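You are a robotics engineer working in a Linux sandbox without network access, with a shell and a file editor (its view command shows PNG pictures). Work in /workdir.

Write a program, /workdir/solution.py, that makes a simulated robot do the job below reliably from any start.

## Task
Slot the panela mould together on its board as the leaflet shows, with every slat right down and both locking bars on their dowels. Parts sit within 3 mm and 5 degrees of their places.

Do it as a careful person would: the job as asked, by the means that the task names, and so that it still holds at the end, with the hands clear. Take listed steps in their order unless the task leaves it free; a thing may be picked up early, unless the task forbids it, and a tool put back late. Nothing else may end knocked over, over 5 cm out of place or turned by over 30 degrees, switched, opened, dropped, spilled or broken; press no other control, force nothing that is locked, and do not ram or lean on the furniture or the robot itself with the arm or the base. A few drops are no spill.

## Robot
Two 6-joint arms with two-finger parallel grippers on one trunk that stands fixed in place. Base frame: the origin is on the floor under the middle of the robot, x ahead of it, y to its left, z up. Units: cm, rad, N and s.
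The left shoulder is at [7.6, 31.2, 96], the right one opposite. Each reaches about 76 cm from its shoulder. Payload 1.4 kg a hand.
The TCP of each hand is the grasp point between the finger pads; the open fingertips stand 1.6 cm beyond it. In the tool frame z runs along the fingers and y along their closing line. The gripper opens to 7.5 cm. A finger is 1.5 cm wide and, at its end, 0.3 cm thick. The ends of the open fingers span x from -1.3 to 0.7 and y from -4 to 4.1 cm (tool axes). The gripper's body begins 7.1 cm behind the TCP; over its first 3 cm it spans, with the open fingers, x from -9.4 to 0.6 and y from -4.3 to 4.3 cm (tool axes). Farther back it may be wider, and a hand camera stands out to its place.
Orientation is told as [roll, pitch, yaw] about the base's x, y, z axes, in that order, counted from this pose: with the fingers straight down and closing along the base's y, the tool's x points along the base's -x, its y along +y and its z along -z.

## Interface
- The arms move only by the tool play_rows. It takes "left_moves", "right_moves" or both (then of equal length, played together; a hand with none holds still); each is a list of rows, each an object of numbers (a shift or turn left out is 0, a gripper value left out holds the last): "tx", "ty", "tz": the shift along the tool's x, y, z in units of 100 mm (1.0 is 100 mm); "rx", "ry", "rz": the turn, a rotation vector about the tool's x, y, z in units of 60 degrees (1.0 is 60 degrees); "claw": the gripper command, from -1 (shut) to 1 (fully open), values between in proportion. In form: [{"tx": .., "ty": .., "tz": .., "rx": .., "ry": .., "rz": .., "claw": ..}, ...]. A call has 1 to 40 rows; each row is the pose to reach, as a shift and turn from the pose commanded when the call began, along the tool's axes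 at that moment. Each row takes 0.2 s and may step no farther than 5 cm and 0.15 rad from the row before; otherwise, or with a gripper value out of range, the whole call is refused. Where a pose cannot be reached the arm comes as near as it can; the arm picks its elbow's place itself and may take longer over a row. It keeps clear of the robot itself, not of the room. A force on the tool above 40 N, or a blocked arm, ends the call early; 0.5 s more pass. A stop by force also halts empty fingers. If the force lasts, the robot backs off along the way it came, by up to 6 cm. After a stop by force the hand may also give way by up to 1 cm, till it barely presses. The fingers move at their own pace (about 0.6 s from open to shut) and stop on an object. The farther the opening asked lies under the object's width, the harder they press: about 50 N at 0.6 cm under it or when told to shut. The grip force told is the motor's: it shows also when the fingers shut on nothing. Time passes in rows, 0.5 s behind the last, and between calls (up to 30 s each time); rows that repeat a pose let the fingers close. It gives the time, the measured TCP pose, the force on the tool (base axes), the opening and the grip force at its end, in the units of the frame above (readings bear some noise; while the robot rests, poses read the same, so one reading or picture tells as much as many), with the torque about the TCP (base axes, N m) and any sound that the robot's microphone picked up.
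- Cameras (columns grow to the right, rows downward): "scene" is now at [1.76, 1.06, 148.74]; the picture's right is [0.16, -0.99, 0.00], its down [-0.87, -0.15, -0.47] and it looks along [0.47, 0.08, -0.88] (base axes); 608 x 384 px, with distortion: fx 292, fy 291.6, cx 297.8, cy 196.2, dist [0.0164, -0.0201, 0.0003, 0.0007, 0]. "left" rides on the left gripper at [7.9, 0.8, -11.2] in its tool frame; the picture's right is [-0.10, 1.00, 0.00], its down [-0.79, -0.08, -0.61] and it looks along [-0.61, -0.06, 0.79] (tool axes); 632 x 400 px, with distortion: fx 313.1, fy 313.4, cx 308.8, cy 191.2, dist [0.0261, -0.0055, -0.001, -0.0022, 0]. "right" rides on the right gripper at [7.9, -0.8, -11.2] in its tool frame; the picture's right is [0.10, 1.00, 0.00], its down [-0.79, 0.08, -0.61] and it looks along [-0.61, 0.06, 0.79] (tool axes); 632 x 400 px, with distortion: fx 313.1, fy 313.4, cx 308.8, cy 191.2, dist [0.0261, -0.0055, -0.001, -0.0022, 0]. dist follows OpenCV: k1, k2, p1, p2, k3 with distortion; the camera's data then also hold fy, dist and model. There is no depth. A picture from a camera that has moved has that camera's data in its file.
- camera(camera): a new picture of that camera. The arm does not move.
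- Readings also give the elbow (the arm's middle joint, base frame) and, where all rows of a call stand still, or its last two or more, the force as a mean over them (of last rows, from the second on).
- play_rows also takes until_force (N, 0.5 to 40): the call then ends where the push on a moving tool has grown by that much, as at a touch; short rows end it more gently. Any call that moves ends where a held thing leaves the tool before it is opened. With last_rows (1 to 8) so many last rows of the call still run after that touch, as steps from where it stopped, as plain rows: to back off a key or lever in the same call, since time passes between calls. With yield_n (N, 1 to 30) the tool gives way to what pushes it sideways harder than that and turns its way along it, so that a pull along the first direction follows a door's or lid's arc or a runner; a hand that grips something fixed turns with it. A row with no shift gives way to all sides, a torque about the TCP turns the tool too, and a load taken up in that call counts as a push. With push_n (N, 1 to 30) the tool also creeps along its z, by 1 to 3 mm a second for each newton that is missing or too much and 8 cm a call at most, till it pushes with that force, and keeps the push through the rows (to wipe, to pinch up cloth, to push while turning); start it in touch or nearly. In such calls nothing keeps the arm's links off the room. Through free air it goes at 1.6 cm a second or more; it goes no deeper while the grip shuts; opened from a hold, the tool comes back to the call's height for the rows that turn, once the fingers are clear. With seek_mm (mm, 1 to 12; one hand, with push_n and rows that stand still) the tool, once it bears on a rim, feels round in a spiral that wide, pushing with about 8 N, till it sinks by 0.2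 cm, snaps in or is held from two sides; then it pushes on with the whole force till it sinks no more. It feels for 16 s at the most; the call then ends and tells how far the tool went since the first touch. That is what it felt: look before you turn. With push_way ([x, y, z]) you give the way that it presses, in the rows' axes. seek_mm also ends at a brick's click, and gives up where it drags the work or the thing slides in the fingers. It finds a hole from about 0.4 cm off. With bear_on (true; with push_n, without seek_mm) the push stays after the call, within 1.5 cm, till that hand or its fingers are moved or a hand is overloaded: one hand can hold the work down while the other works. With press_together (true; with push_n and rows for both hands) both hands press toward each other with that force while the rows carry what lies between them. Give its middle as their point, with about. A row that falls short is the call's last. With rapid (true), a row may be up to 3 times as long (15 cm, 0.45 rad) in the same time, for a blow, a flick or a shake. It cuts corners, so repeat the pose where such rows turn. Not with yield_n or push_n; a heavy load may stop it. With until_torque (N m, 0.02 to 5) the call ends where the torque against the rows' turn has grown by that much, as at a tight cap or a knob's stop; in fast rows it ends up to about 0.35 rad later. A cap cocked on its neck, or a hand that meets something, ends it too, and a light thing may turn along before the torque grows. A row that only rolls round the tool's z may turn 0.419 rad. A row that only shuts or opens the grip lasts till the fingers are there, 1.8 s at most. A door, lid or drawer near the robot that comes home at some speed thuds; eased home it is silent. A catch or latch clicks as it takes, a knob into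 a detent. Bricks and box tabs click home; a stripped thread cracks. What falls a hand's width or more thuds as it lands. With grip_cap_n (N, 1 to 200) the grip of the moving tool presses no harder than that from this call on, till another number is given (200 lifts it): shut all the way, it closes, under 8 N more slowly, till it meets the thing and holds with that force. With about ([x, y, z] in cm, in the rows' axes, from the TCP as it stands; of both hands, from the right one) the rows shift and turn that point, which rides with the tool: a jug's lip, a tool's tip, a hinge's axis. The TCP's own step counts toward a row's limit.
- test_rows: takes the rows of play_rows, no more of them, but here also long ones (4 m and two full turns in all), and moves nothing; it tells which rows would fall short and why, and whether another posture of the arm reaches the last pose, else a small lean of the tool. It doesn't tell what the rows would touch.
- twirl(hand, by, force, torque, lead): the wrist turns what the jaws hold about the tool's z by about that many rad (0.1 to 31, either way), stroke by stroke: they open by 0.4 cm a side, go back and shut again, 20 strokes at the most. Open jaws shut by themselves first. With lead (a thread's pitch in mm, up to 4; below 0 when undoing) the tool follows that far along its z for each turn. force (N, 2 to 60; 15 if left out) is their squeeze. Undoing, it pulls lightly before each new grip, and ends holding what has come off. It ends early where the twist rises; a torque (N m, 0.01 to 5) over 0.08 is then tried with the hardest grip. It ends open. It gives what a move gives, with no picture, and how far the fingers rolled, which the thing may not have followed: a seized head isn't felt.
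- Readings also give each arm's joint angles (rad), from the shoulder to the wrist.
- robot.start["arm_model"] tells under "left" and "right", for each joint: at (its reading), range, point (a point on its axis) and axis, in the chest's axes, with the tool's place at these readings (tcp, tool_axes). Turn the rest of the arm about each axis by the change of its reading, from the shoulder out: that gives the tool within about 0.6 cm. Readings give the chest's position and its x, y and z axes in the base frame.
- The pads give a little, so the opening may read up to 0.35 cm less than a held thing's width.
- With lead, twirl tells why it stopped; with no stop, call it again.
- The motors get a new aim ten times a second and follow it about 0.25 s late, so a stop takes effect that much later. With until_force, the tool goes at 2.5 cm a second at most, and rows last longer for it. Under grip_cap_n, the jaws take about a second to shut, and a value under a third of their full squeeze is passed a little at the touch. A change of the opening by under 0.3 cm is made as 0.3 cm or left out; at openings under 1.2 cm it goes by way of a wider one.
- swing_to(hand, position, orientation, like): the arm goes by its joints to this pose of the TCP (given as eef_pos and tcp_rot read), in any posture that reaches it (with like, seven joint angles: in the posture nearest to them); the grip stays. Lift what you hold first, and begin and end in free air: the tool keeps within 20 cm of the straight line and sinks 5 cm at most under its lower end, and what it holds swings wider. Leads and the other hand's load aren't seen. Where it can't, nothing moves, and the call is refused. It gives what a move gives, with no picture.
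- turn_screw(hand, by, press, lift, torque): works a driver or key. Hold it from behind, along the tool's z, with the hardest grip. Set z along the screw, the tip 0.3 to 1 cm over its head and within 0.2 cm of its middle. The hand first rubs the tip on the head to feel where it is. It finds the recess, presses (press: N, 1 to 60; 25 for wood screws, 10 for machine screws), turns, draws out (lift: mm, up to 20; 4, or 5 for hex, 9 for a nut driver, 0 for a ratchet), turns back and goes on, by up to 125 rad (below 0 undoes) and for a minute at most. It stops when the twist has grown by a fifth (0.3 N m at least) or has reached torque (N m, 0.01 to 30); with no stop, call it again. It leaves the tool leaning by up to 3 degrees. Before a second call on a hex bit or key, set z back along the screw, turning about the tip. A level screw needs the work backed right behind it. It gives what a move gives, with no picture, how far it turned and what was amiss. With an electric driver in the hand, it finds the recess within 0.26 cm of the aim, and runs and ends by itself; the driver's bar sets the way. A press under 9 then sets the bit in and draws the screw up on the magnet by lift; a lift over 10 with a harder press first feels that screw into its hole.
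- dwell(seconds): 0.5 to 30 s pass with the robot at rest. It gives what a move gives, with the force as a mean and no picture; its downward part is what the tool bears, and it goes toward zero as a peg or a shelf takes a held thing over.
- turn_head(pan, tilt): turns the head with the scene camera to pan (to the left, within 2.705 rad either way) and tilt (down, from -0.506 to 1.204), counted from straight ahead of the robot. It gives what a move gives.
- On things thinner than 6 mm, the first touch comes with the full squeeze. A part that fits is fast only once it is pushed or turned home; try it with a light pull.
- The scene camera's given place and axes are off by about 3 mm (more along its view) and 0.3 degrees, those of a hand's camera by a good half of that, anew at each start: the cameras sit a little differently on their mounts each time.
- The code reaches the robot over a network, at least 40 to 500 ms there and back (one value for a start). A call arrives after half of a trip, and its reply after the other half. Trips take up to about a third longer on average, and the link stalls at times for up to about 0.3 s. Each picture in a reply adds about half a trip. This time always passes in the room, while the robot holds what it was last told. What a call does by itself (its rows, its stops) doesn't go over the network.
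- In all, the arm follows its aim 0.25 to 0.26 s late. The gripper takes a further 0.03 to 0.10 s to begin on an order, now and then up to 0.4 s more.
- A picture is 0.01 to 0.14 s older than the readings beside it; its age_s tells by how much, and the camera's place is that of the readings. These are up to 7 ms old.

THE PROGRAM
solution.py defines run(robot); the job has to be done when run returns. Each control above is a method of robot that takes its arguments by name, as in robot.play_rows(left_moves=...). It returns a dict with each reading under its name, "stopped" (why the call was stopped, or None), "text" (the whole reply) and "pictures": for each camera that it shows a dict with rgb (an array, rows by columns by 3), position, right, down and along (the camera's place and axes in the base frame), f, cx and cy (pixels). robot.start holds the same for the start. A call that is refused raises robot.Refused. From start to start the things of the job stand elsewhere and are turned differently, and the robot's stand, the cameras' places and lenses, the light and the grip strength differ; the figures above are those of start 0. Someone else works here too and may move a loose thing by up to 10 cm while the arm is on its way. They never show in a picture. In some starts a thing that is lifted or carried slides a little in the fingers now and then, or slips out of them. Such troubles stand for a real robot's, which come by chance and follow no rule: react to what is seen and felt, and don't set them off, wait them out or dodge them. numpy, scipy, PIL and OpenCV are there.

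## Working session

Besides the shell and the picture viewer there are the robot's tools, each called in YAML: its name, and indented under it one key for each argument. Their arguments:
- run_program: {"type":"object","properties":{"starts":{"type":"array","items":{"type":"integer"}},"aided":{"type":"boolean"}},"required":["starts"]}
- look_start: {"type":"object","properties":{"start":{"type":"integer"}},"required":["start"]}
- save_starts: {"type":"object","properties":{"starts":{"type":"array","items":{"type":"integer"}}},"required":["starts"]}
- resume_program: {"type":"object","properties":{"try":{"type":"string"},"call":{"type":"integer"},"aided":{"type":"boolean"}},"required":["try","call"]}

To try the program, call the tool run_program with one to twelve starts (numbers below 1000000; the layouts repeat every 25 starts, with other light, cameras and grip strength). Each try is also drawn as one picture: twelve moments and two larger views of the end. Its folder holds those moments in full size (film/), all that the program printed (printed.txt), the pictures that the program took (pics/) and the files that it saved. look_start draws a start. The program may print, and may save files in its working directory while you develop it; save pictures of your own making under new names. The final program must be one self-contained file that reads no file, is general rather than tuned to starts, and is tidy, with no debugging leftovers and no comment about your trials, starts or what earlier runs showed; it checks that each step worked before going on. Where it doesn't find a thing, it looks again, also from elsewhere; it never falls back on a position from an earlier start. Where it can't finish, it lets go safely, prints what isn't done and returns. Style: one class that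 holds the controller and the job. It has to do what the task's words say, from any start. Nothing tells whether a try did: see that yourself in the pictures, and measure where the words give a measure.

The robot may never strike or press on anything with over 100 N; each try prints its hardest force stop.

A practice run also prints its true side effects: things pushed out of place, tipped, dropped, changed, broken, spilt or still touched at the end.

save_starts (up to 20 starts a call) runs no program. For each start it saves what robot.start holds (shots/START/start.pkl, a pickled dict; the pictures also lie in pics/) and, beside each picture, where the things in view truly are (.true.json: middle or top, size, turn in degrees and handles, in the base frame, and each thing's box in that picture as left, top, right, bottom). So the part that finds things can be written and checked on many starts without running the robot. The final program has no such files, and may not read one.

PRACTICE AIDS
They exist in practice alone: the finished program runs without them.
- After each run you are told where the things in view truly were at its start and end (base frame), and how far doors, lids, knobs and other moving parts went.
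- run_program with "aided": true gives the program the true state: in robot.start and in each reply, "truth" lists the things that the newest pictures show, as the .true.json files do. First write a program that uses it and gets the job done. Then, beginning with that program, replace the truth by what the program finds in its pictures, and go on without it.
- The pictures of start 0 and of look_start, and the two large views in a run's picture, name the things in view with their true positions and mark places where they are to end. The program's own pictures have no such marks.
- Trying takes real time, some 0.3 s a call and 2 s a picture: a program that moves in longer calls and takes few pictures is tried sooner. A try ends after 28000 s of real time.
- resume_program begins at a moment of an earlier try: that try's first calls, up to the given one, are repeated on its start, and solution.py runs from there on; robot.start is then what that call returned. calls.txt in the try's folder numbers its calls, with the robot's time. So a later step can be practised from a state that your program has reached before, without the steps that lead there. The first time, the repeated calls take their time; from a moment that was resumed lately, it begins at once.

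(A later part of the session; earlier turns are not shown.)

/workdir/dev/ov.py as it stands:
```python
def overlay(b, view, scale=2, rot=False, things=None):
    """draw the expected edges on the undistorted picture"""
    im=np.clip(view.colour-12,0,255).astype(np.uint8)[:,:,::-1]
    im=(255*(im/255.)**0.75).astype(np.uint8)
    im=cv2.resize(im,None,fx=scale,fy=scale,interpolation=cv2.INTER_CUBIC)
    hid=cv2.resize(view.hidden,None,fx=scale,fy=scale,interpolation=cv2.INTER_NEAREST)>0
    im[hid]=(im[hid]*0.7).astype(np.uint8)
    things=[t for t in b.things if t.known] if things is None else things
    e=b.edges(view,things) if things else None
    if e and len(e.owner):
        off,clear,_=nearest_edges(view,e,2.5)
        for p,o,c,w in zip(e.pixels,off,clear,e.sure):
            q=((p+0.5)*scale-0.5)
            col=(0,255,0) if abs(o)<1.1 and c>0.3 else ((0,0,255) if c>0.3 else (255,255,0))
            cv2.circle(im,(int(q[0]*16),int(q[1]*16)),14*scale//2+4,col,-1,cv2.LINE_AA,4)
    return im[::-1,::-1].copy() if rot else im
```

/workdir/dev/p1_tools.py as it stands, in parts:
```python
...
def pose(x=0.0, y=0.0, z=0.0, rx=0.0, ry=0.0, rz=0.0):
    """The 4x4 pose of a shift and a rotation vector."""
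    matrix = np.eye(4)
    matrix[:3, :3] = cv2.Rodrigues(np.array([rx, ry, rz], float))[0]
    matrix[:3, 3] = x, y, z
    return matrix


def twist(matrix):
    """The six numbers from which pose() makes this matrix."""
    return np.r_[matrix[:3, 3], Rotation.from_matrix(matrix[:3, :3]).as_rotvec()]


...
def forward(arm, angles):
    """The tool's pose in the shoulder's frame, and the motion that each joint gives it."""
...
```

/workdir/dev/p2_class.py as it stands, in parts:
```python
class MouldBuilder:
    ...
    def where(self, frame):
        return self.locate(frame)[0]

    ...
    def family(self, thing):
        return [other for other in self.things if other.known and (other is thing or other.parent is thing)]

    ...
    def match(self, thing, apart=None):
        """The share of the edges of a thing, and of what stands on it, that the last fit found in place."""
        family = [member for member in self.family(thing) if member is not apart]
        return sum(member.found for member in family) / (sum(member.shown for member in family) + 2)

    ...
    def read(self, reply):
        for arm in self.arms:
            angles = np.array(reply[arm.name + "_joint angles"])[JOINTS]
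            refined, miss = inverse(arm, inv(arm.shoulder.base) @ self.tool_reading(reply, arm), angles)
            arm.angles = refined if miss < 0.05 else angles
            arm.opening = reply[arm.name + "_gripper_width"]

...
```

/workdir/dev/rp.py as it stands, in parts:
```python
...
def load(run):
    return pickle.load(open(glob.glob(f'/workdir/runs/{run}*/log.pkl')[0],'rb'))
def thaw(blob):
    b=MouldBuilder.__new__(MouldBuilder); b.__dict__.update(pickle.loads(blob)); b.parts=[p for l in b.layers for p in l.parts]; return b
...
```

```bash
cd /workdir/dev; cat > em.py <<'EOF'
exec(open('/workdir/dev/rp.py').read())
import os
from scipy.optimize import least_squares
TRUE={'board':'mould board','long rack':'long slat rack','cross rack':'cross slat rack'}
def gather(f):
    L=pickle.load(open(f,'rb')); out={'left':[],'right':[]}
    for sn in L['snaps']:
        if not sn['arm'] or sn['where'][0]!='sight': continue
        b=thaw(sn['after']); a=next(x for x in b.arms if x.name==sn['arm'])
        fx=max((b.board,b.long_rack,b.cross_rack),key=lambda t:sum(m.found for m in b.family(t)))
        t=[t for t in sn['truth'] or [] if t['name']==TRUE[fx.name]]
        if not t or b.match(fx)<0.75: continue
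        t=t[0]; B=pose(*t['centre'][:2],74.5,rz=np.radians(t['yaw']+(0 if fx is b.board else 90)))
        if (B[:3,0]@b.where(fx)[:3,0])<0: B=B@pose(rz=np.pi)
        out[a.name].append((a.angles.copy(),B@inv(b.where(fx))@b.where(a.wrist),a.watching))
    b=thaw(L['end']); return {a.name:(a,out[a.name]) for a in b.arms}
if not os.path.exists('/tmp/em.pkl'): pickle.dump({f.split('/')[3]:gather(f) for f in sorted(glob.glob('/workdir/runs/01[01]*/log.pkl')+glob.glob('/workdir/runs/009_start[89]/log.pkl'))},open('/tmp/em.pkl','wb'))
D=pickle.load(open('/tmp/em.pkl','rb'))
def fitm(a,data,model,n,prior):
    def res(p):
        r=[twist(inv(model(a,q,p))@E)*(1/.15,1/.15,1/.15,1/.005,1/.005,1/.005) for q,E,w in data]
        return np.r_[np.ravel(r),p/prior]
    r=least_squares(res,np.zeros(n),loss='soft_l1',x_scale=prior); e=r.fun[:-n].reshape(-1,6)
    return r.x,np.sqrt((e[:,:3]**2).sum(1).mean())*.15,np.degrees(np.sqrt((e[:,3:]**2).sum(1).mean())*.005)
W=[.2]*3+[.005]*3
def mA(a,q,p): return a.shoulder.base@forward(a,q+p[:6])[0]@pose(*p[6:12])
def mD(a,q,p): return a.shoulder.base@pose(*p[12:15])@forward(a,q+p[:6])[0]@pose(*p[6:12])
def mC(a,q,p):
    T=forward(a,q)[0]; E=forward(a,q+p[:6])[0]; E[:3,3]=T[:3,3]+p[12]*(E-T)[:3,3]+p[13:16]; return a.shoulder.base@E@pose(*p[6:12])
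if __name__=='__main__':
  for run in sys.argv[1:]:
    for nm,(a,data) in D[run].items():
        data=data[::max(1,len(data)//28)]; print(run,nm,len(data))
        for name,m,pr in(('A',mA,[.2]*6+W),('D',mD,[.2]*6+W+[3]*3),('C',mC,[.2]*6+W+[2]+[3]*3)):
            p,ep,er=fitm(a,data,m,len(pr),np.array(pr)); print('  ',name,f'{ep:.2f}cm {er:.2f}deg',(p[:6]*1000).round(0),p[12:])
EOF
python3 em.py 011_start19 010_start11 011_start3
```

```text
011_start19 left 37
   A 1.34cm 1.74deg [ -19.   91. -120.  128.  -32.  -47.] []
   D 1.20cm 1.75deg [ -8. -24.  -9. 132. -32. -38.] [ 2.39  0.18 -2.33]
   C 1.19cm 1.75deg [ -8.  -7. -18. 124. -31. -38.] [ 1.17  2.5   0.2  -1.89]
011_start19 right 34
   A 0.18cm 0.28deg [ -8.  -5.  15. -15. -14.   3.] []
   D 0.15cm 0.27deg [-11.  12.   2. -20. -14.   1.] [-0.43 -0.08  0.52]
   C 0.19cm 0.27deg [ -4. -63. -63. 118. -13.   7.] [-0.17 -0.09 -0.38  0.8 ]
010_start11 left 37
   A 0.50cm 0.59deg [  5. -42.  71. -72.   1. -31.] []
   D 0.19cm 0.54deg [ -6.   8. -11. -42.  -0. -40.] [-1.42 -0.37  0.22]
   C 0.19cm 0.54deg [ -7.  10. -12. -44.  -0. -40.] [ 0.93 -1.37 -0.35  0.28]
010_start11 right 33
   A 0.46cm 0.49deg [-24.  48. -59.  70. -37. -99.] []
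   D 0.32cm 0.48deg [-19.   8.  -6.  60. -36. -96.] [ 1.28  0.13 -0.13]
   C 0.27cm 0.48deg [-16.  16. -11.  56. -35. -93.] [1.45 1.6  0.19 0.37]
011_start3 left 33
   A 0.45cm 1.54deg [ -0.  32. -38.  39.  13.  15.] []
   D 0.37cm 1.54deg [-1. 12. -5. 27. 13. 14.] [ 0.57 -0.06  0.34]
   C 0.35cm 1.54deg [  2.  17. -10.  27.  13.  16.] [ 1.84  0.94 -0.08  0.93]
011_start3 right 29
   A 0.42cm 0.45deg [  1. -28.  47. -48.   2.  61.] []
   D 0.23cm 0.41deg [-10.  26.  -9. -49.   1.  52.] [-1.46 -0.07  0.99]
   C 0.21cm 0.41deg [-11.  56.  -9. -80.   2.  52.] [ 0.45 -0.92 -0.16  1.22]
```

```bash
cd /workdir/dev; ls -la; wc -l p1_tools.py p2_class.py; cat mk.sh; cat p1_tools.py
```

```text
total 484
drwxr-xr-x 2 agent agent  4096 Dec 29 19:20 .
drwxr-xr-x 7 agent agent  4096 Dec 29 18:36 ..
-rw-r--r-- 1 agent agent  1518 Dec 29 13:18 an2.py
-rw-r--r-- 1 agent agent   602 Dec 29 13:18 an3.py
-rw-r--r-- 1 agent agent  1278 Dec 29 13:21 an4.py
-rw-r--r-- 1 agent agent  5479 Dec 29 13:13 b1.pkl
-rw-r--r-- 1 agent agent 26731 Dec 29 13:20 b2.pkl
-rw-r--r-- 1 agent agent  1820 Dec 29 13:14 base.py
-rw-r--r-- 1 agent agent  2004 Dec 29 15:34 bench.py
-rw-r--r-- 1 agent agent   680 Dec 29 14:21 best.npy
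-rw-r--r-- 1 agent agent  3462 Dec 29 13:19 bundle.py
-rw-r--r-- 1 agent agent  2457 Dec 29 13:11 cams1.pkl
-rw-r--r-- 1 agent agent   770 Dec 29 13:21 claw.py
-rw-r--r-- 1 agent agent  2069 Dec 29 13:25 col.py
-rw-r--r-- 1 agent agent   254 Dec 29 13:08 crop.py
-rw-r--r-- 1 agent agent   795 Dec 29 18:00 drop.py
-rw-r--r-- 1 agent agent  1553 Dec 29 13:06 e1.py
-rw-r--r-- 1 agent agent  2162 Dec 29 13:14 e2.py
-rw-r--r-- 1 agent agent  2314 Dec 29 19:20 em.py
-rw-r--r-- 1 agent agent  1601 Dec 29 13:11 fit1.py
-rw-r--r-- 1 agent agent  1453 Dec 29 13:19 fit2.py
-rw-r--r-- 1 agent agent  2028 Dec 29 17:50 fr.py
-rw-r--r-- 1 agent agent  1092 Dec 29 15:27 held.py
-rw-r--r-- 1 agent agent  5546 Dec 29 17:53 hooks.py
-rw-r--r-- 1 agent agent  1860 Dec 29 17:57 hu.py
-rw-r--r-- 1 agent agent  1622 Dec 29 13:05 kin.py
-rwxr-xr-x 1 agent agent   250 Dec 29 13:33 mk.sh
-rw-r--r-- 1 agent agent   609 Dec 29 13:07 mont.py
-rw-r--r-- 1 agent agent   457 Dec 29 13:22 mount.pkl
-rw-r--r-- 1 agent agent   929 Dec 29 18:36 moved.py
-rw-r--r-- 1 agent agent  1684 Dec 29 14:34 off_scene.py
-rw-r--r-- 1 agent agent   922 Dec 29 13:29 off_scene2.py
-rw-r--r-- 1 agent agent   946 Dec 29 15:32 ov.py
-rw-r--r-- 1 agent agent 23899 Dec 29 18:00 p1_tools.py
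-rw-r--r-- 1 agent agent 56085 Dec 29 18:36 p2_class.py
-rw-r--r-- 1 agent agent  1666 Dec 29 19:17 paths.py
-rw-r--r-- 1 agent agent   913 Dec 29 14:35 plans.py
-rw-r--r-- 1 agent agent  2112 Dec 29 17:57 rp.py
-rw-r--r-- 1 agent agent   964 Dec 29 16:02 stat.py
-rw-r--r-- 1 agent agent   954 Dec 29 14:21 t1.py
-rw-r--r-- 1 agent agent  2073 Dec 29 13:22 tri.py
-rw-r--r-- 1 agent agent 25398 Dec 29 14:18 v1_class.py
-rw-r--r-- 1 agent agent 16440 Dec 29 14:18 v1_tools.py
-rw-r--r-- 1 agent agent 49635 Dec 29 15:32 v2_class.py
-rw-r--r-- 1 agent agent 22085 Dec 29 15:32 v2_tools.py
-rw-r--r-- 1 agent agent 53400 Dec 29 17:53 v3_class.py
-rw-r--r-- 1 agent agent 22486 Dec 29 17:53 v3_tools.py
-rw-r--r-- 1 agent agent  9926 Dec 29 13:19 vis0.py
  463 p1_tools.py
 1036 p2_class.py
 1499 total
#!/bin/sh
# usage: mk.sh VERBOSE [extra.py]
cd /workdir/dev
( cat p1_tools.py; echo; echo; cat p2_class.py; echo; echo "VERBOSE=$1"; cat hooks.py; [ -n "$2" ] && cat $2 ) > ../solution.py
python3 -m py_compile ../solution.py && rm -rf ../__pycache__
"""Slots the panela mould together: three long slats, five cross slats, two locking bars.

The edges of the parts' shapes are fitted to every picture. One Kalman filter keeps the places of
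the parts, how each lies in the fingers, and the errors of the arms' readings. The arms steer a
held part onto its place by that estimate. Lengths are in cm, angles in rad.
"""
from contextlib import suppress
from functools import partial
from itertools import combinations, product
from types import SimpleNamespace as Record

import cv2
import numpy as np
from numpy.linalg import inv, norm
from scipy.ndimage import gaussian_filter, maximum_filter1d
from scipy.spatial import ConvexHull, KDTree
from scipy.spatial.transform import Rotation

# The mould. Each part's x runs along its length, its z up.
TABLE_HEIGHT = 74.5
PLATE_TOP, COMB_TOP, SLAT_TOP, DOWEL_TOP = 1.8, 3.6, 5.8, 7.9
GROOVE_PITCH, NOTCH_PITCH, RACK_PITCH = 6.2, 5.4, 4.5
NOTCH_WIDTH, CHAMFER = 1.14, 0.2
DOWEL_X, DOWEL_Y = 13.1, 3.1
QUARTER = np.pi / 2

# Each material's colour on a top face, and how a side may differ: in shade, in light, against glare.
TABLE, PLATE, COMB, DOWEL, PALE, RED, GREEN, HOLE, RACK = range(9)
COLOURS = np.log(12.0 + np.array([[146, 99, 64], [148, 101, 61], [77, 56, 49], [205, 175, 135], [205, 164, 116],
                                  [139, 71, 49], [74, 114, 86], [15, 37, 26], [88, 87, 74]]))
COLOURS = np.repeat(COLOURS[:, None], 3, axis=1)
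COLOURS[TABLE, 2] = np.log([245, 235, 230])
SIDE_SHADES = np.array([[0, 0], [-0.35, 0.3], [-0.45, 0.1], [-0.1, 0.1], [-0.45, 0.15],
                        [-0.35, 0.2], [-0.4, 0.15], [0, 0], [-0.3, 0.2]])[:, [0, 1, 0]]

# Colours are counted in cells of redness, yellowness and brightness.
TINT_AXES = np.array([[25.0, -25, 0], [0, 20, -20], [1.2, 1.2, 1.2]])
TINT_ORIGIN, TINT_CELLS = np.array([16, 16, -10]), (44, 40, 11)

# The relief of the table is kept on a grid with this corner, cell and size.
GRID_CORNER, GRID_CELL, GRID_SIZE = np.array([25.0, -55.0]), 0.1, (600, 1250)
WORKSPACE = np.array([[37.0, -47.0], [74.0, 63.0]])  # the part of the table that is searched for a fallen part

# The arms: how far a joint trails its aim through friction, how unevenly, and how it sags.
JOINTS = [0, 1, 3, 4, 5, 6]
ELBOW = 2
PLAY = np.array([3.0, 13.0, 13.0, 8.0, 7.0, 7.5]) / 1000
JITTER = np.array([2.0, 4.0, 5.0, 5.0, 3.5, 3.5]) / 1000
SAG = np.array([0.0, 3.0, -4.0, 1.0, 0.0, 0.0]) / 1000
FULL_OPENING = 7.5
FINGERS_DOWN = np.diag([-1.0, 1.0, -1.0, 1.0])
PAD = np.array([0.25, 0.0, 1.5])
SLIDE = np.array([0.2, 0.04, 0.2, 0.01, 0.04, 0.01])  # how far a part may slide in the fingers, in tool axes
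SHIFT = np.array([0.2, 0.2, 0.0, 0.0, 0.0, 0.01])  # how far a touch may shift a thing on the table
SEATED = (0.08, 0.06, 0.03, 0.02, 0.003, 0.008)  # the play of a part in its seat
DETOUR = 2.0  # the planner's cost of setting a part down on its way
ROW_KEYS = ("tx", "ty", "tz", "rx", "ry", "rz")
ROW_UNITS = np.array([10.0] * 3 + [np.pi / 3] * 3)


# ---------------------------------------------------------------- poses and arm kinematics

def pose(x=0.0, y=0.0, z=0.0, rx=0.0, ry=0.0, rz=0.0):
    """The 4x4 pose of a shift and a rotation vector."""
    matrix = np.eye(4)
    matrix[:3, :3] = cv2.Rodrigues(np.array([rx, ry, rz], float))[0]
    matrix[:3, 3] = x, y, z
    return matrix


def twist(matrix):
    """The six numbers from which pose() makes this matrix."""
    return np.r_[matrix[:3, 3], Rotation.from_matrix(matrix[:3, :3]).as_rotvec()]


def from_axes(axes, origin):
    matrix = pose(*origin)
    left, _, right = np.linalg.svd(np.transpose(axes))
    matrix[:3, :3] = left @ right
    return matrix


def carry(matrix, points):
    """The points moved by a pose, or by each of a stack of poses."""
    return np.asarray(points, float) @ matrix[..., :3, :3].swapaxes(-1, -2) + matrix[..., None, :3, 3]


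def poses(places, angles):
    """A stack of poses, from their origins and their roll, pitch and yaw."""
    stack = np.tile(np.eye(4), (len(places), 1, 1))
    stack[:, :3, :3], stack[:, :3, 3] = Rotation.from_euler("xyz", angles).as_matrix(), places
    return stack


def adjoint(matrix):
    """Takes small motions told in this frame to its parent frame."""
    (x, y, z), turn = matrix[:3, 3], matrix[:3, :3]
    result = np.zeros((6, 6))
    result[:3, :3] = result[3:, 3:] = turn
    result[:3, 3:] = np.array([[0, -z, y], [z, 0, -x], [-y, x, 0]]) @ turn
    return result


def forward(arm, angles):
    """The tool's pose in the shoulder's frame, and the motion that each joint gives it."""
    matrix, screws = np.eye(4), np.zeros((6, 6))
    for j, change in enumerate(angles - arm.zero):
        screws[:, j] = adjoint(matrix) @ arm.screws[j]
        step = pose(0, 0, 0, *arm.screws[j, 3:] * change)
        step[:3, 3] = arm.pivots[j] - step[:3, :3] @ arm.pivots[j]
        matrix = matrix @ step
    return matrix @ arm.zero_tool, screws


def inverse(arm, goal, angles):
    """The joint angles that come nearest to a pose in the shoulder's frame, and the miss."""
    scale = np.array([1, 1, 1, 25, 25, 25])
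    for _ in range(25):
        now, screws = forward(arm, angles)
        back = inv(now)
        error = scale * twist(back @ goal)
        slope = scale[:, None] * (adjoint(back) @ screws)
        free = np.ones(6, bool)
        for _ in range(2):
            step = np.linalg.solve((slope * free).T @ (slope * free) + 0.3 * np.eye(6), (slope * free).T @ error)
            free &= ~((angles <= arm.low) & (step < 0) | (angles >= arm.high) & (step > 0))
        size = np.abs(step).max()
        angles = np.clip(angles + step * min(1.0, 0.4 / (size + 1e-9)), arm.low, arm.high)
        if size < 2e-4:
            break
    return angles, norm(error)


# ---------------------------------------------------------------- shapes, as lists of convex solids

def solid(corners, material):
    corners = np.array(corners, float)
    hull = ConvexHull(corners)
    planes, face = np.unique(hull.equations.round(6) + 0.0, axis=0, return_inverse=True)
    face = face.ravel()
    edges = [(*np.delete(hull.simplices[i], k), face[i], face[j])
             for i, around in enumerate(hull.neighbors) for k, j in enumerate(around) if face[i] < face[j]]
    edges = np.array(edges)
    return Record(corners=corners, planes=planes, material=material,
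                  edges=np.hstack([corners[edges[:, 0]], corners[edges[:, 1]],
                                   planes[edges[:, 2], :3], planes[edges[:, 3], :3]]))


def block(xs, ys, zs, material):
    return solid(list(product(xs, ys, zs)), material)


def peg(x, y, rings, material):
    around = np.arange(12) * np.pi / 6
    return solid([(x + r * np.cos(a), y + r * np.sin(a), z) for z, r in rings for a in around], material)


def teeth(half_length, notches, root, tip):
    """The outlines of the teeth that stand between chamfered notches."""
    shoulder = tip - CHAMFER * np.sign(tip - root)
    sides = [[(-half_length, root), (-half_length, tip)]]
    for middle, side in product(notches, (-1, 1)):
        wall = middle + side * NOTCH_WIDTH / 2
        sides.append([(wall, root), (wall, shoulder), (wall + side * CHAMFER, tip)])
    sides.append([(half_length, root), (half_length, tip)])
    return [first + second for first, second in zip(sides[::2], sides[1::2])]


def slat_shape(half_length, notches, way, material):
    faces, root = (-0.5, 0.5), -0.04 * way
    return [block((-half_length, half_length), faces, (-2 * way, root), material)] + [
        solid([(x, y, z) for x, z in outline for y in faces], material)
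        for outline in teeth(half_length, notches, root, 2 * way)]


def bar_shape():
    holes = [peg(x, 0, [(0.6, 0.46), (0.705, 0.46)], HOLE) for x in (-DOWEL_Y, DOWEL_Y)]
    return [block((-7.8, 7.8), (-0.9, 0.9), (-0.7, 0.7), GREEN)] + holes


def board_shape():
    shape = [block((-15.25, 15.25), (-9, 9), (0, PLATE_TOP), PLATE)]
    stop = [(14.05, PLATE_TOP), (14.05, COMB_TOP - 0.3), (14.35, COMB_TOP), (15.22, COMB_TOP), (15.22, PLATE_TOP)]
    for end in (-1, 1):
        for outline in teeth(8.19, np.arange(-1, 2) * GROOVE_PITCH, PLATE_TOP, COMB_TOP):
            shape.append(solid([(end * x, y, z) for y, z in outline for x in (12.21, 14.01)], COMB))
        shape.append(solid([(end * x, y, z) for x, z in stop for y in (-8.19, 8.19)], COMB))
        shape += [peg(end * DOWEL_X, y, [(COMB_TOP, 0.4), (DOWEL_TOP - 0.25, 0.4), (DOWEL_TOP, 0.27)], DOWEL)
                  for y in (-DOWEL_Y, DOWEL_Y)]
    return shape


def rack_shape(half_length, rib, slats, bars=()):
    shape = [block((-half_length, half_length), (-11.5, 11.5), (0, 0.78), RACK)]
    walls = [slats[0] - 2.5, *(y + side for y in slats for side in (-0.82, 0.82)), slats[-1] + 2.5]
    for end in (-1, 1):
        shape += [block((end * rib - 0.62, end * rib + 0.62), span, (0.78, 1.8), RACK)
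                  for span in zip(walls[::2], walls[1::2])]
        shape += [block((end * 5.0, end * 6.2), (y - 1.5, y + 1.5), (0.78, 1.6), RACK) for y in bars]
    return shape


def hand_outline(opening, side):
    """Convex pieces of a gripper, in its tool frame; side is 1 for the left hand, -1 for the right."""
    levels = [(1.55, -0.3, 0.22), (-1.35, -2.7, 0.75), (-4.8, -5.3, 2.3), (-6.5, -6.6, 2.5)]
    pieces = [list(product((-9.4, 0.5), (-4.3, 4.3), (-12, -7.5))),
              list(product((-3, 0.8), (side * (opening / 2 - 3.7), side * (opening / 2 + 2.4)), (-8, -6.3)))]
    for finger, pair in product((-1, 1), zip(levels, levels[1:])):
        pieces.append([(x, finger * (opening / 2 + y), z)
                       for z, back, thickness in pair for x in (back, 0.85) for y in (0, thickness)])
    return pieces


def hand_cloud(opening, side, mount):
    """Points over a gripper and its camera, in the tool frame."""
    pieces = hand_outline(opening, side) + [carry(mount, list(product((-2, 2), (-2, 2), (-3.3, 0.2))))]
    return np.vstack([np.linspace(first, second, 7) for piece in pieces for first, second in combinations(piece, 2)])


def outline(shape):
    """Points along a shape's outer edges: place, direction and the normals of both faces there."""
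    rows = []
    for piece in shape:
        for start, end, first, second in piece.edges.reshape(-1, 4, 3) if piece.material != HOLE else ():
            count = round(norm(end - start) / 1.4 + 0.1)
            for point in np.linspace(start, end, 2 * count + 1)[1::2]:
                if not any((other.planes @ [*point, 1]).max() < 1e-3 for other in shape if other is not piece):
                    rows.append([point, (end - start) / norm(end - start), first, second])
    return np.array(rows)


def grip(roll, spot, depth, width, gap, lengthwise, flip, lean):
    """A way to hold a part: from the side that a roll brings up, with the fingertips at a spot on that side.

    The fingers close across the part, or lengthwise on one of its teeth. The hand comes in along the z of point.
    """
    point = pose(rx=roll) @ pose(rz=flip) @ pose(*spot) @ pose(z=-depth) @ pose(rz=QUARTER * lengthwise)
    leaning = point @ pose(ry=-lean)
    return Record(point=leaning if roll else point, tool=leaning @ FINGERS_DOWN @ pose(*-PAD), depth=depth,
                  width=width, gap=gap, cost=3 * abs(lean - 0.35) + 8 * max(0.0, lean - 0.7) + 0.1 * abs(spot[0]))


def upright_grips(spots, top, depth, width, lengthwise=False):
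    """The grips by which a part can be set in its seat."""
    return [grip(0, (x, 0, top), depth, width, 0.7 if lengthwise else 1.4, lengthwise, flip, lean)
            for x, flip, lean in product(spots, (0, np.pi), np.radians(np.arange(10, 51, 5)))]


def rescue_grips(spots, half_width, half_height, tooth=0.0, notched_side=0):
    """The grips by which a part that has fallen over can be taken up."""
    found = []
    for x, flip, lean in product(spots, (0, np.pi), np.radians((0, 15, 30))):
        for roll in (-QUARTER, QUARTER):
            found.append(grip(roll, (x, 0, half_width), 0.2 + half_width, 2 * half_height, 1.2, False, flip, lean))
            if tooth:
                y = 1.4 * notched_side * np.sin(roll) * np.cos(flip)
                found.append(grip(roll, (x, y, half_width), 0.7, tooth, 0.7, True, flip, lean))
        found += [grip(roll, (x, 0, half_height), 1.0, 2 * half_width, 1.0, False, flip, lean) for roll in (np.pi, 2 * np.pi)]
    return found


def height_at(relief, points):
    cells = np.clip(np.rint((points[..., :2] - GRID_CORNER) / GRID_CELL).astype(int), 0, np.array(GRID_SIZE) - 1)
    return relief[cells[..., 0], cells[..., 1]]


# ---------------------------------------------------------------- pictures

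def prepare(picture):
    """A picture freed of its distortion, with its lens data and a mask of what can't be used."""
    lens = np.array([[picture["f"], 0, picture["cx"]], [0, picture.get("fy", picture["f"]), picture["cy"]], [0, 0, 1]])
    bend = np.array(picture.get("dist", np.zeros(5)), float)
    rgb = np.ascontiguousarray(picture["rgb"])
    inside = cv2.undistort(np.full(rgb.shape[:2], 255, np.uint8), lens, bend) == 255
    inside[[0, -1]] = inside[:, [0, -1]] = False
    return Record(colour=cv2.GaussianBlur(cv2.undistort(rgb, lens, bend).astype(np.float32), (0, 0), 0.7) + 12,
                  focal=np.diag(lens)[:2], centre=lens[:2, 2],
                  hidden=cv2.dilate((~inside).astype(np.uint8), np.ones((7, 7))))


def camera_pose(picture):
    return from_axes([picture[axis] for axis in ("right", "down", "along")], picture["position"])


def project(view, points):
    return points[..., :2] / np.maximum(points[..., 2:], 0.5) * view.focal + view.centre


def hide(view, points, margin):
    """Masks the outline of these points, which are given in the camera's frame."""
    outline = cv2.convexHull(np.rint(project(view, points)).astype(np.int32))
    cv2.fillConvexPoly(view.hidden, outline, 1)
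    cv2.polylines(view.hidden, [outline], True, 1, 2 * margin)


def cast(view, bodies, pixels):
    """The depth, material and face normal that each pixel shows of the bodies (shape, pose)."""
    rays = np.c_[(pixels - view.centre) / view.focal, np.ones(len(pixels))]
    depth, material, normal = np.full(len(rays), np.inf), np.full(len(rays), TABLE), np.zeros((len(rays), 3))
    for shape, place in bodies:
        for piece in shape:
            corners = carry(place, piece.corners)
            if corners[:, 2].max() < 0.5:
                continue
            near = np.arange(len(rays))
            if corners[:, 2].min() > 0.5:
                spots = project(view, corners)
                near = near[((pixels > spots.min(0) - 1) & (pixels < spots.max(0) + 1)).all(1)]
            normals = piece.planes[:, :3] @ place[:3, :3].T
            slope = rays[near] @ normals.T + 1e-12
            reach = (normals @ place[:3, 3] - piece.planes[:, 3]) / slope
            entry = np.where(slope < 0, reach, -np.inf)
            first, last = entry.max(1), np.where(slope > 0, reach, np.inf).min(1)
            hit = (first > 0) & (first < last) & (first < depth[near])
            depth[near[hit]], material[near[hit]] = first[hit], piece.material
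            normal[near[hit]] = normals[entry[hit].argmax(1)]
    return depth, material, normal


def visible_edges(view, bodies, up, screens=()):
    """Points along the bodies' edges that should show, each with the change of colour expected across it."""
    columns = []
    for owner, (shape, place) in enumerate(bodies):
        start, end, first, second = np.split(np.vstack([piece.edges for piece in shape]), 4, axis=1)
        start, end = carry(place, start), carry(place, end)
        facing = [((normal @ place[:3, :3].T) * start).sum(1) < 0 for normal in (first, second)]
        wanted = (facing[0] != facing[1]) | (facing[0] & ((first * second).sum(1) < 0.8))
        wanted &= np.maximum(start[:, 2], end[:, 2]) > 2
        counts = wanted * np.minimum(norm(project(view, end) - project(view, start), axis=1) / 4 + 0.5, 150).astype(int)
        line = np.repeat(np.arange(len(counts)), counts)
        share = (np.arange(len(line)) - (np.cumsum(counts) - counts)[line] + 0.5) / counts[line]
        run = (end - start)[line]
        columns.append(np.c_[start[line] + share[:, None] * run, run, counts[line], np.full(len(line), owner)])
    table = np.vstack(columns)
    spots = np.clip(np.rint(project(view, table[:, :3])), 0, np.array(view.hidden.shape[::-1]) - 1).astype(int)
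    table = table[(table[:, 2] > 2) & (view.hidden[spots[:, 1], spots[:, 0]] == 0)]
    points = table[:, :3]
    pixels = project(view, points)
    along = project(view, points + 1e-4 * table[:, 3:6]) - pixels
    across = along[:, ::-1] * [-1, 1] / (norm(along, axis=1, keepdims=True) + 1e-12)
    offsets = (0, 0.05, -0.05, 1.5, -1.5)
    depth, material, normal = (found.reshape(len(offsets), len(points), *found.shape[1:]) for found in
                               cast(view, [*bodies, *screens], np.vstack([pixels + k * across for k in offsets])))
    steep = 1 - np.clip(normal @ up, 0, 1)
    shade = COLOURS[material] + (steep[..., None] * SIDE_SHADES[material])[..., None]
    change = shade[1] - shade[2]
    alone = np.abs(shade[1:3] - shade[3:]).max((0, 2, 3)) < 0.02
    keep = (depth[0] > points[:, 2] - 0.03) & (np.abs(change[:, :2]).max((1, 2)) > 0.15)
    sure = (change[:, 0] * change[:, 1]).sum(1) > 0
    change = change - 0.5 * change.mean(2, keepdims=True)
    weight = np.where(sure, 1, 0.4) * np.where(alone, 1, 0.25) / (1 + table[:, 6] / 15)
    return Record(points=points[keep], pixels=pixels[keep], across=across[keep], owner=table[keep, 7].astype(int),
                  change=change[keep] / (norm(change[keep], axis=2, keepdims=True) + 1e-9), sure=sure[keep],
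                  weight=weight[keep])


def sample(image, pixels):
    pixels = pixels.astype(np.float32)
    return cv2.remap(image, pixels[..., 0], pixels[..., 1], cv2.INTER_CUBIC, borderMode=cv2.BORDER_REPLICATE)


def contrast(view, edges, reach, step):
    """The strength of the edge at each offset across each edge point, and less trust where its colours surprise."""
    offsets = np.arange(-reach - 1, reach + 1 + step / 2, step)
    colours = sample(view.colour, edges.pixels[:, None] + edges.across[:, None] * offsets[:, None])
    colours = np.log(np.maximum(colours, 5)) if reach > 3 else colours / colours.mean(1, keepdims=True)
    gap = round(1 / step)
    change = (colours[:, 2 * gap:] - colours[:, :-2 * gap]) / 2
    expected, any_kind = np.einsum("noc,nlc->lno", change, edges.change).max(0), 0.5 * norm(change, axis=2) - 0.005
    return offsets[gap:-gap], np.maximum(expected, any_kind), np.where(expected > 0.5 * any_kind, 1.0, 0.8)


def nearest_edges(view, edges, reach):
    """The offset of the best edge near each edge point, how clearly it shows (0 to 1), and the trust in it."""
    offsets, strength, trust = contrast(view, edges, reach, 0.5)
    inner = strength[:, 1:-1]
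    peaks = np.where((inner >= strength[:, :-2]) & (inner > strength[:, 2:]), np.tanh(inner / 0.08), 0)
    peaks = peaks * trust[:, 1:-1] * np.exp(-0.5 * (offsets[1:-1] / (0.6 * reach)) ** 2)
    rows, best = np.arange(len(peaks)), peaks.argmax(1) + 1
    before, top, after = (strength[rows, best + k] for k in (-1, 0, 1))
    fraction = np.clip(0.5 * (before - after) / np.minimum(before - 2 * top + after, -1e-9), -0.5, 0.5)
    return offsets[best] + 0.5 * fraction, (peaks.max(1) > 0) * np.clip((top - 0.01) / 0.04, 0, 1), trust[rows, best]


def search(view, edges, slope, start, random):
    """The likeliest correction, of many that are each drawn onto the nearest edges of the picture.

    A correction shifts the edge points across their edges by slope @ correction.
    """
    sizes, ways = np.linalg.eigh(slope.T @ slope / len(slope))
    ways = ways[:, sizes > 0.1].T
    if sizes[-1] < 0.6:
        return np.zeros(slope.shape[1])
    reach = int(np.clip(4 * sizes[-1] ** 0.5, 12, 60))
    _, strength, trust = contrast(view, edges, reach, 1.0)
    peaks = strength >= maximum_filter1d(strength, 3, axis=1)
    peaks = peaks * trust * np.tanh(np.maximum(strength - 0.008, 0) / 0.05) * edges.weight[:, None]
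    shifts, origin = slope @ ways.T, ways @ start
    products = (shifts[:, :, None] * shifts[:, None]).reshape(len(shifts), -1)
    offsets, rows = np.arange(-reach, reach + 1), np.arange(len(shifts))
    gaps = offsets[:, None] - np.arange(-2 * reach, 2 * reach + 1) / 2

    def rate(trials, blur):
        bell = np.exp(-0.5 * (gaps / blur) ** 2)
        places = rows, np.clip(np.rint(2 * (trials @ shifts.T + reach)).astype(int), 0, 4 * reach)
        support, pull = (peaks @ bell)[places], (peaks @ (bell * gaps))[places]
        return support.sum(1) - 0.3 * ((trials + origin) ** 2).sum(1), support, pull

    trials = random.normal(size=(2000, len(ways))) * random.uniform(0.3, 1.4, (2000, 1))
    for blur, count in ((9, 300), (6, 300), (3.5, 200), (2.5, 150), (1.7, 80), (1.1, 30)):
        if blur > max(3.5, 0.8 * sizes[-1] ** 0.5):
            continue
        trials = np.vstack([trials[np.argsort(-rate(trials, blur)[0])[:count]], np.zeros(len(ways))])
        for _ in range(3):
            _, support, pull = rate(trials, blur)
            stiffness = (support @ products).reshape(len(trials), len(ways), -1) + 0.6 * blur ** 2 * np.eye(len(ways))
            force = pull @ shifts - 0.6 * blur ** 2 * (trials + origin)
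            trials = trials + 1.4 * np.linalg.solve(stiffness, force[..., None])[..., 0]
    return trials[rate(trials, 1.0)[0].argmax()] @ ways


def edge_field(view, blur):
    """The edges of a picture, smeared: complex numbers whose angle is twice that of the edge's normal."""
    image = np.log(view.colour)
    field = ((cv2.Sobel(image, -1, 1, 0) + 1j * cv2.Sobel(image, -1, 0, 1)) ** 2).mean(2) / 64
    field *= np.tanh(np.maximum(np.abs(field) ** 0.5 - 0.012, 0) / 0.04) / (np.abs(field) + 1e-9) * (view.hidden == 0)
    real, imaginary = (cv2.GaussianBlur(part.copy(), (0, 0), blur) for part in (field.real, field.imag))
    return (real + 1j * imaginary) * max(1.0, 0.7 * blur)


def tints(view):
    """The number of the colour cell of each pixel."""
    cells = (np.log(view.colour) @ TINT_AXES.T + TINT_ORIGIN).astype(int)
    return np.ravel_multi_index(tuple(np.moveaxis(cells, 2, 0)), TINT_CELLS, mode="clip")


def likeness(palette, material):
    """How much more each colour cell belongs to a material than to the others, from -1 to 1."""
    own, others = (gaussian_filter(counts.reshape(TINT_CELLS) / (counts.sum() + 1), (0.8, 0.8, 1.2)).ravel()
                   for counts in (palette[material], palette.sum(0) - palette[material]))
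    return (own - others - 1e-5) / (own + others + 2e-5)


def pixels_of(view, points):
    spots = np.clip(np.rint(project(view, points)).astype(int), 0, np.array(view.hidden.shape[::-1]) - 1)
    return spots[..., 1], spots[..., 0]


def colour_votes(view, tint, points, stack):
    """The likeness of the colour just inside each point of an outline, at each of a stack of poses; 0 where it is hidden."""
    places = carry(stack, points[:, 0] - 0.3 * (points[:, 2] + points[:, 3]))
    spots = pixels_of(view, places)
    return tint[spots] * (places[..., 2] < view.depth[spots] + 0.7)


def edge_votes(view, field, points, stack):
    """How well each point of an outline suits a picture's edge field, at each of a stack of poses."""
    places, eye = carry(stack, points[:, 0]), inv(stack)[:, :3, 3]
    facing = np.any([eye @ points[:, k].T > (points[:, 0] * points[:, k]).sum(1) for k in (2, 3)], axis=0)
    along = (project(view, carry(stack, points[:, 0] + 0.01 * points[:, 1])) - project(view, places)) @ [1, 1j]
    spots = pixels_of(view, places)
    agreement = -(field[spots] * np.conj(along) ** 2).real / (np.abs(along) ** 2 + 1e-12)
    return (agreement - 0.15 * (view.hidden[spots] == 0)) * facing * (places[..., 2] < view.depth[spots] + 1.0)
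```

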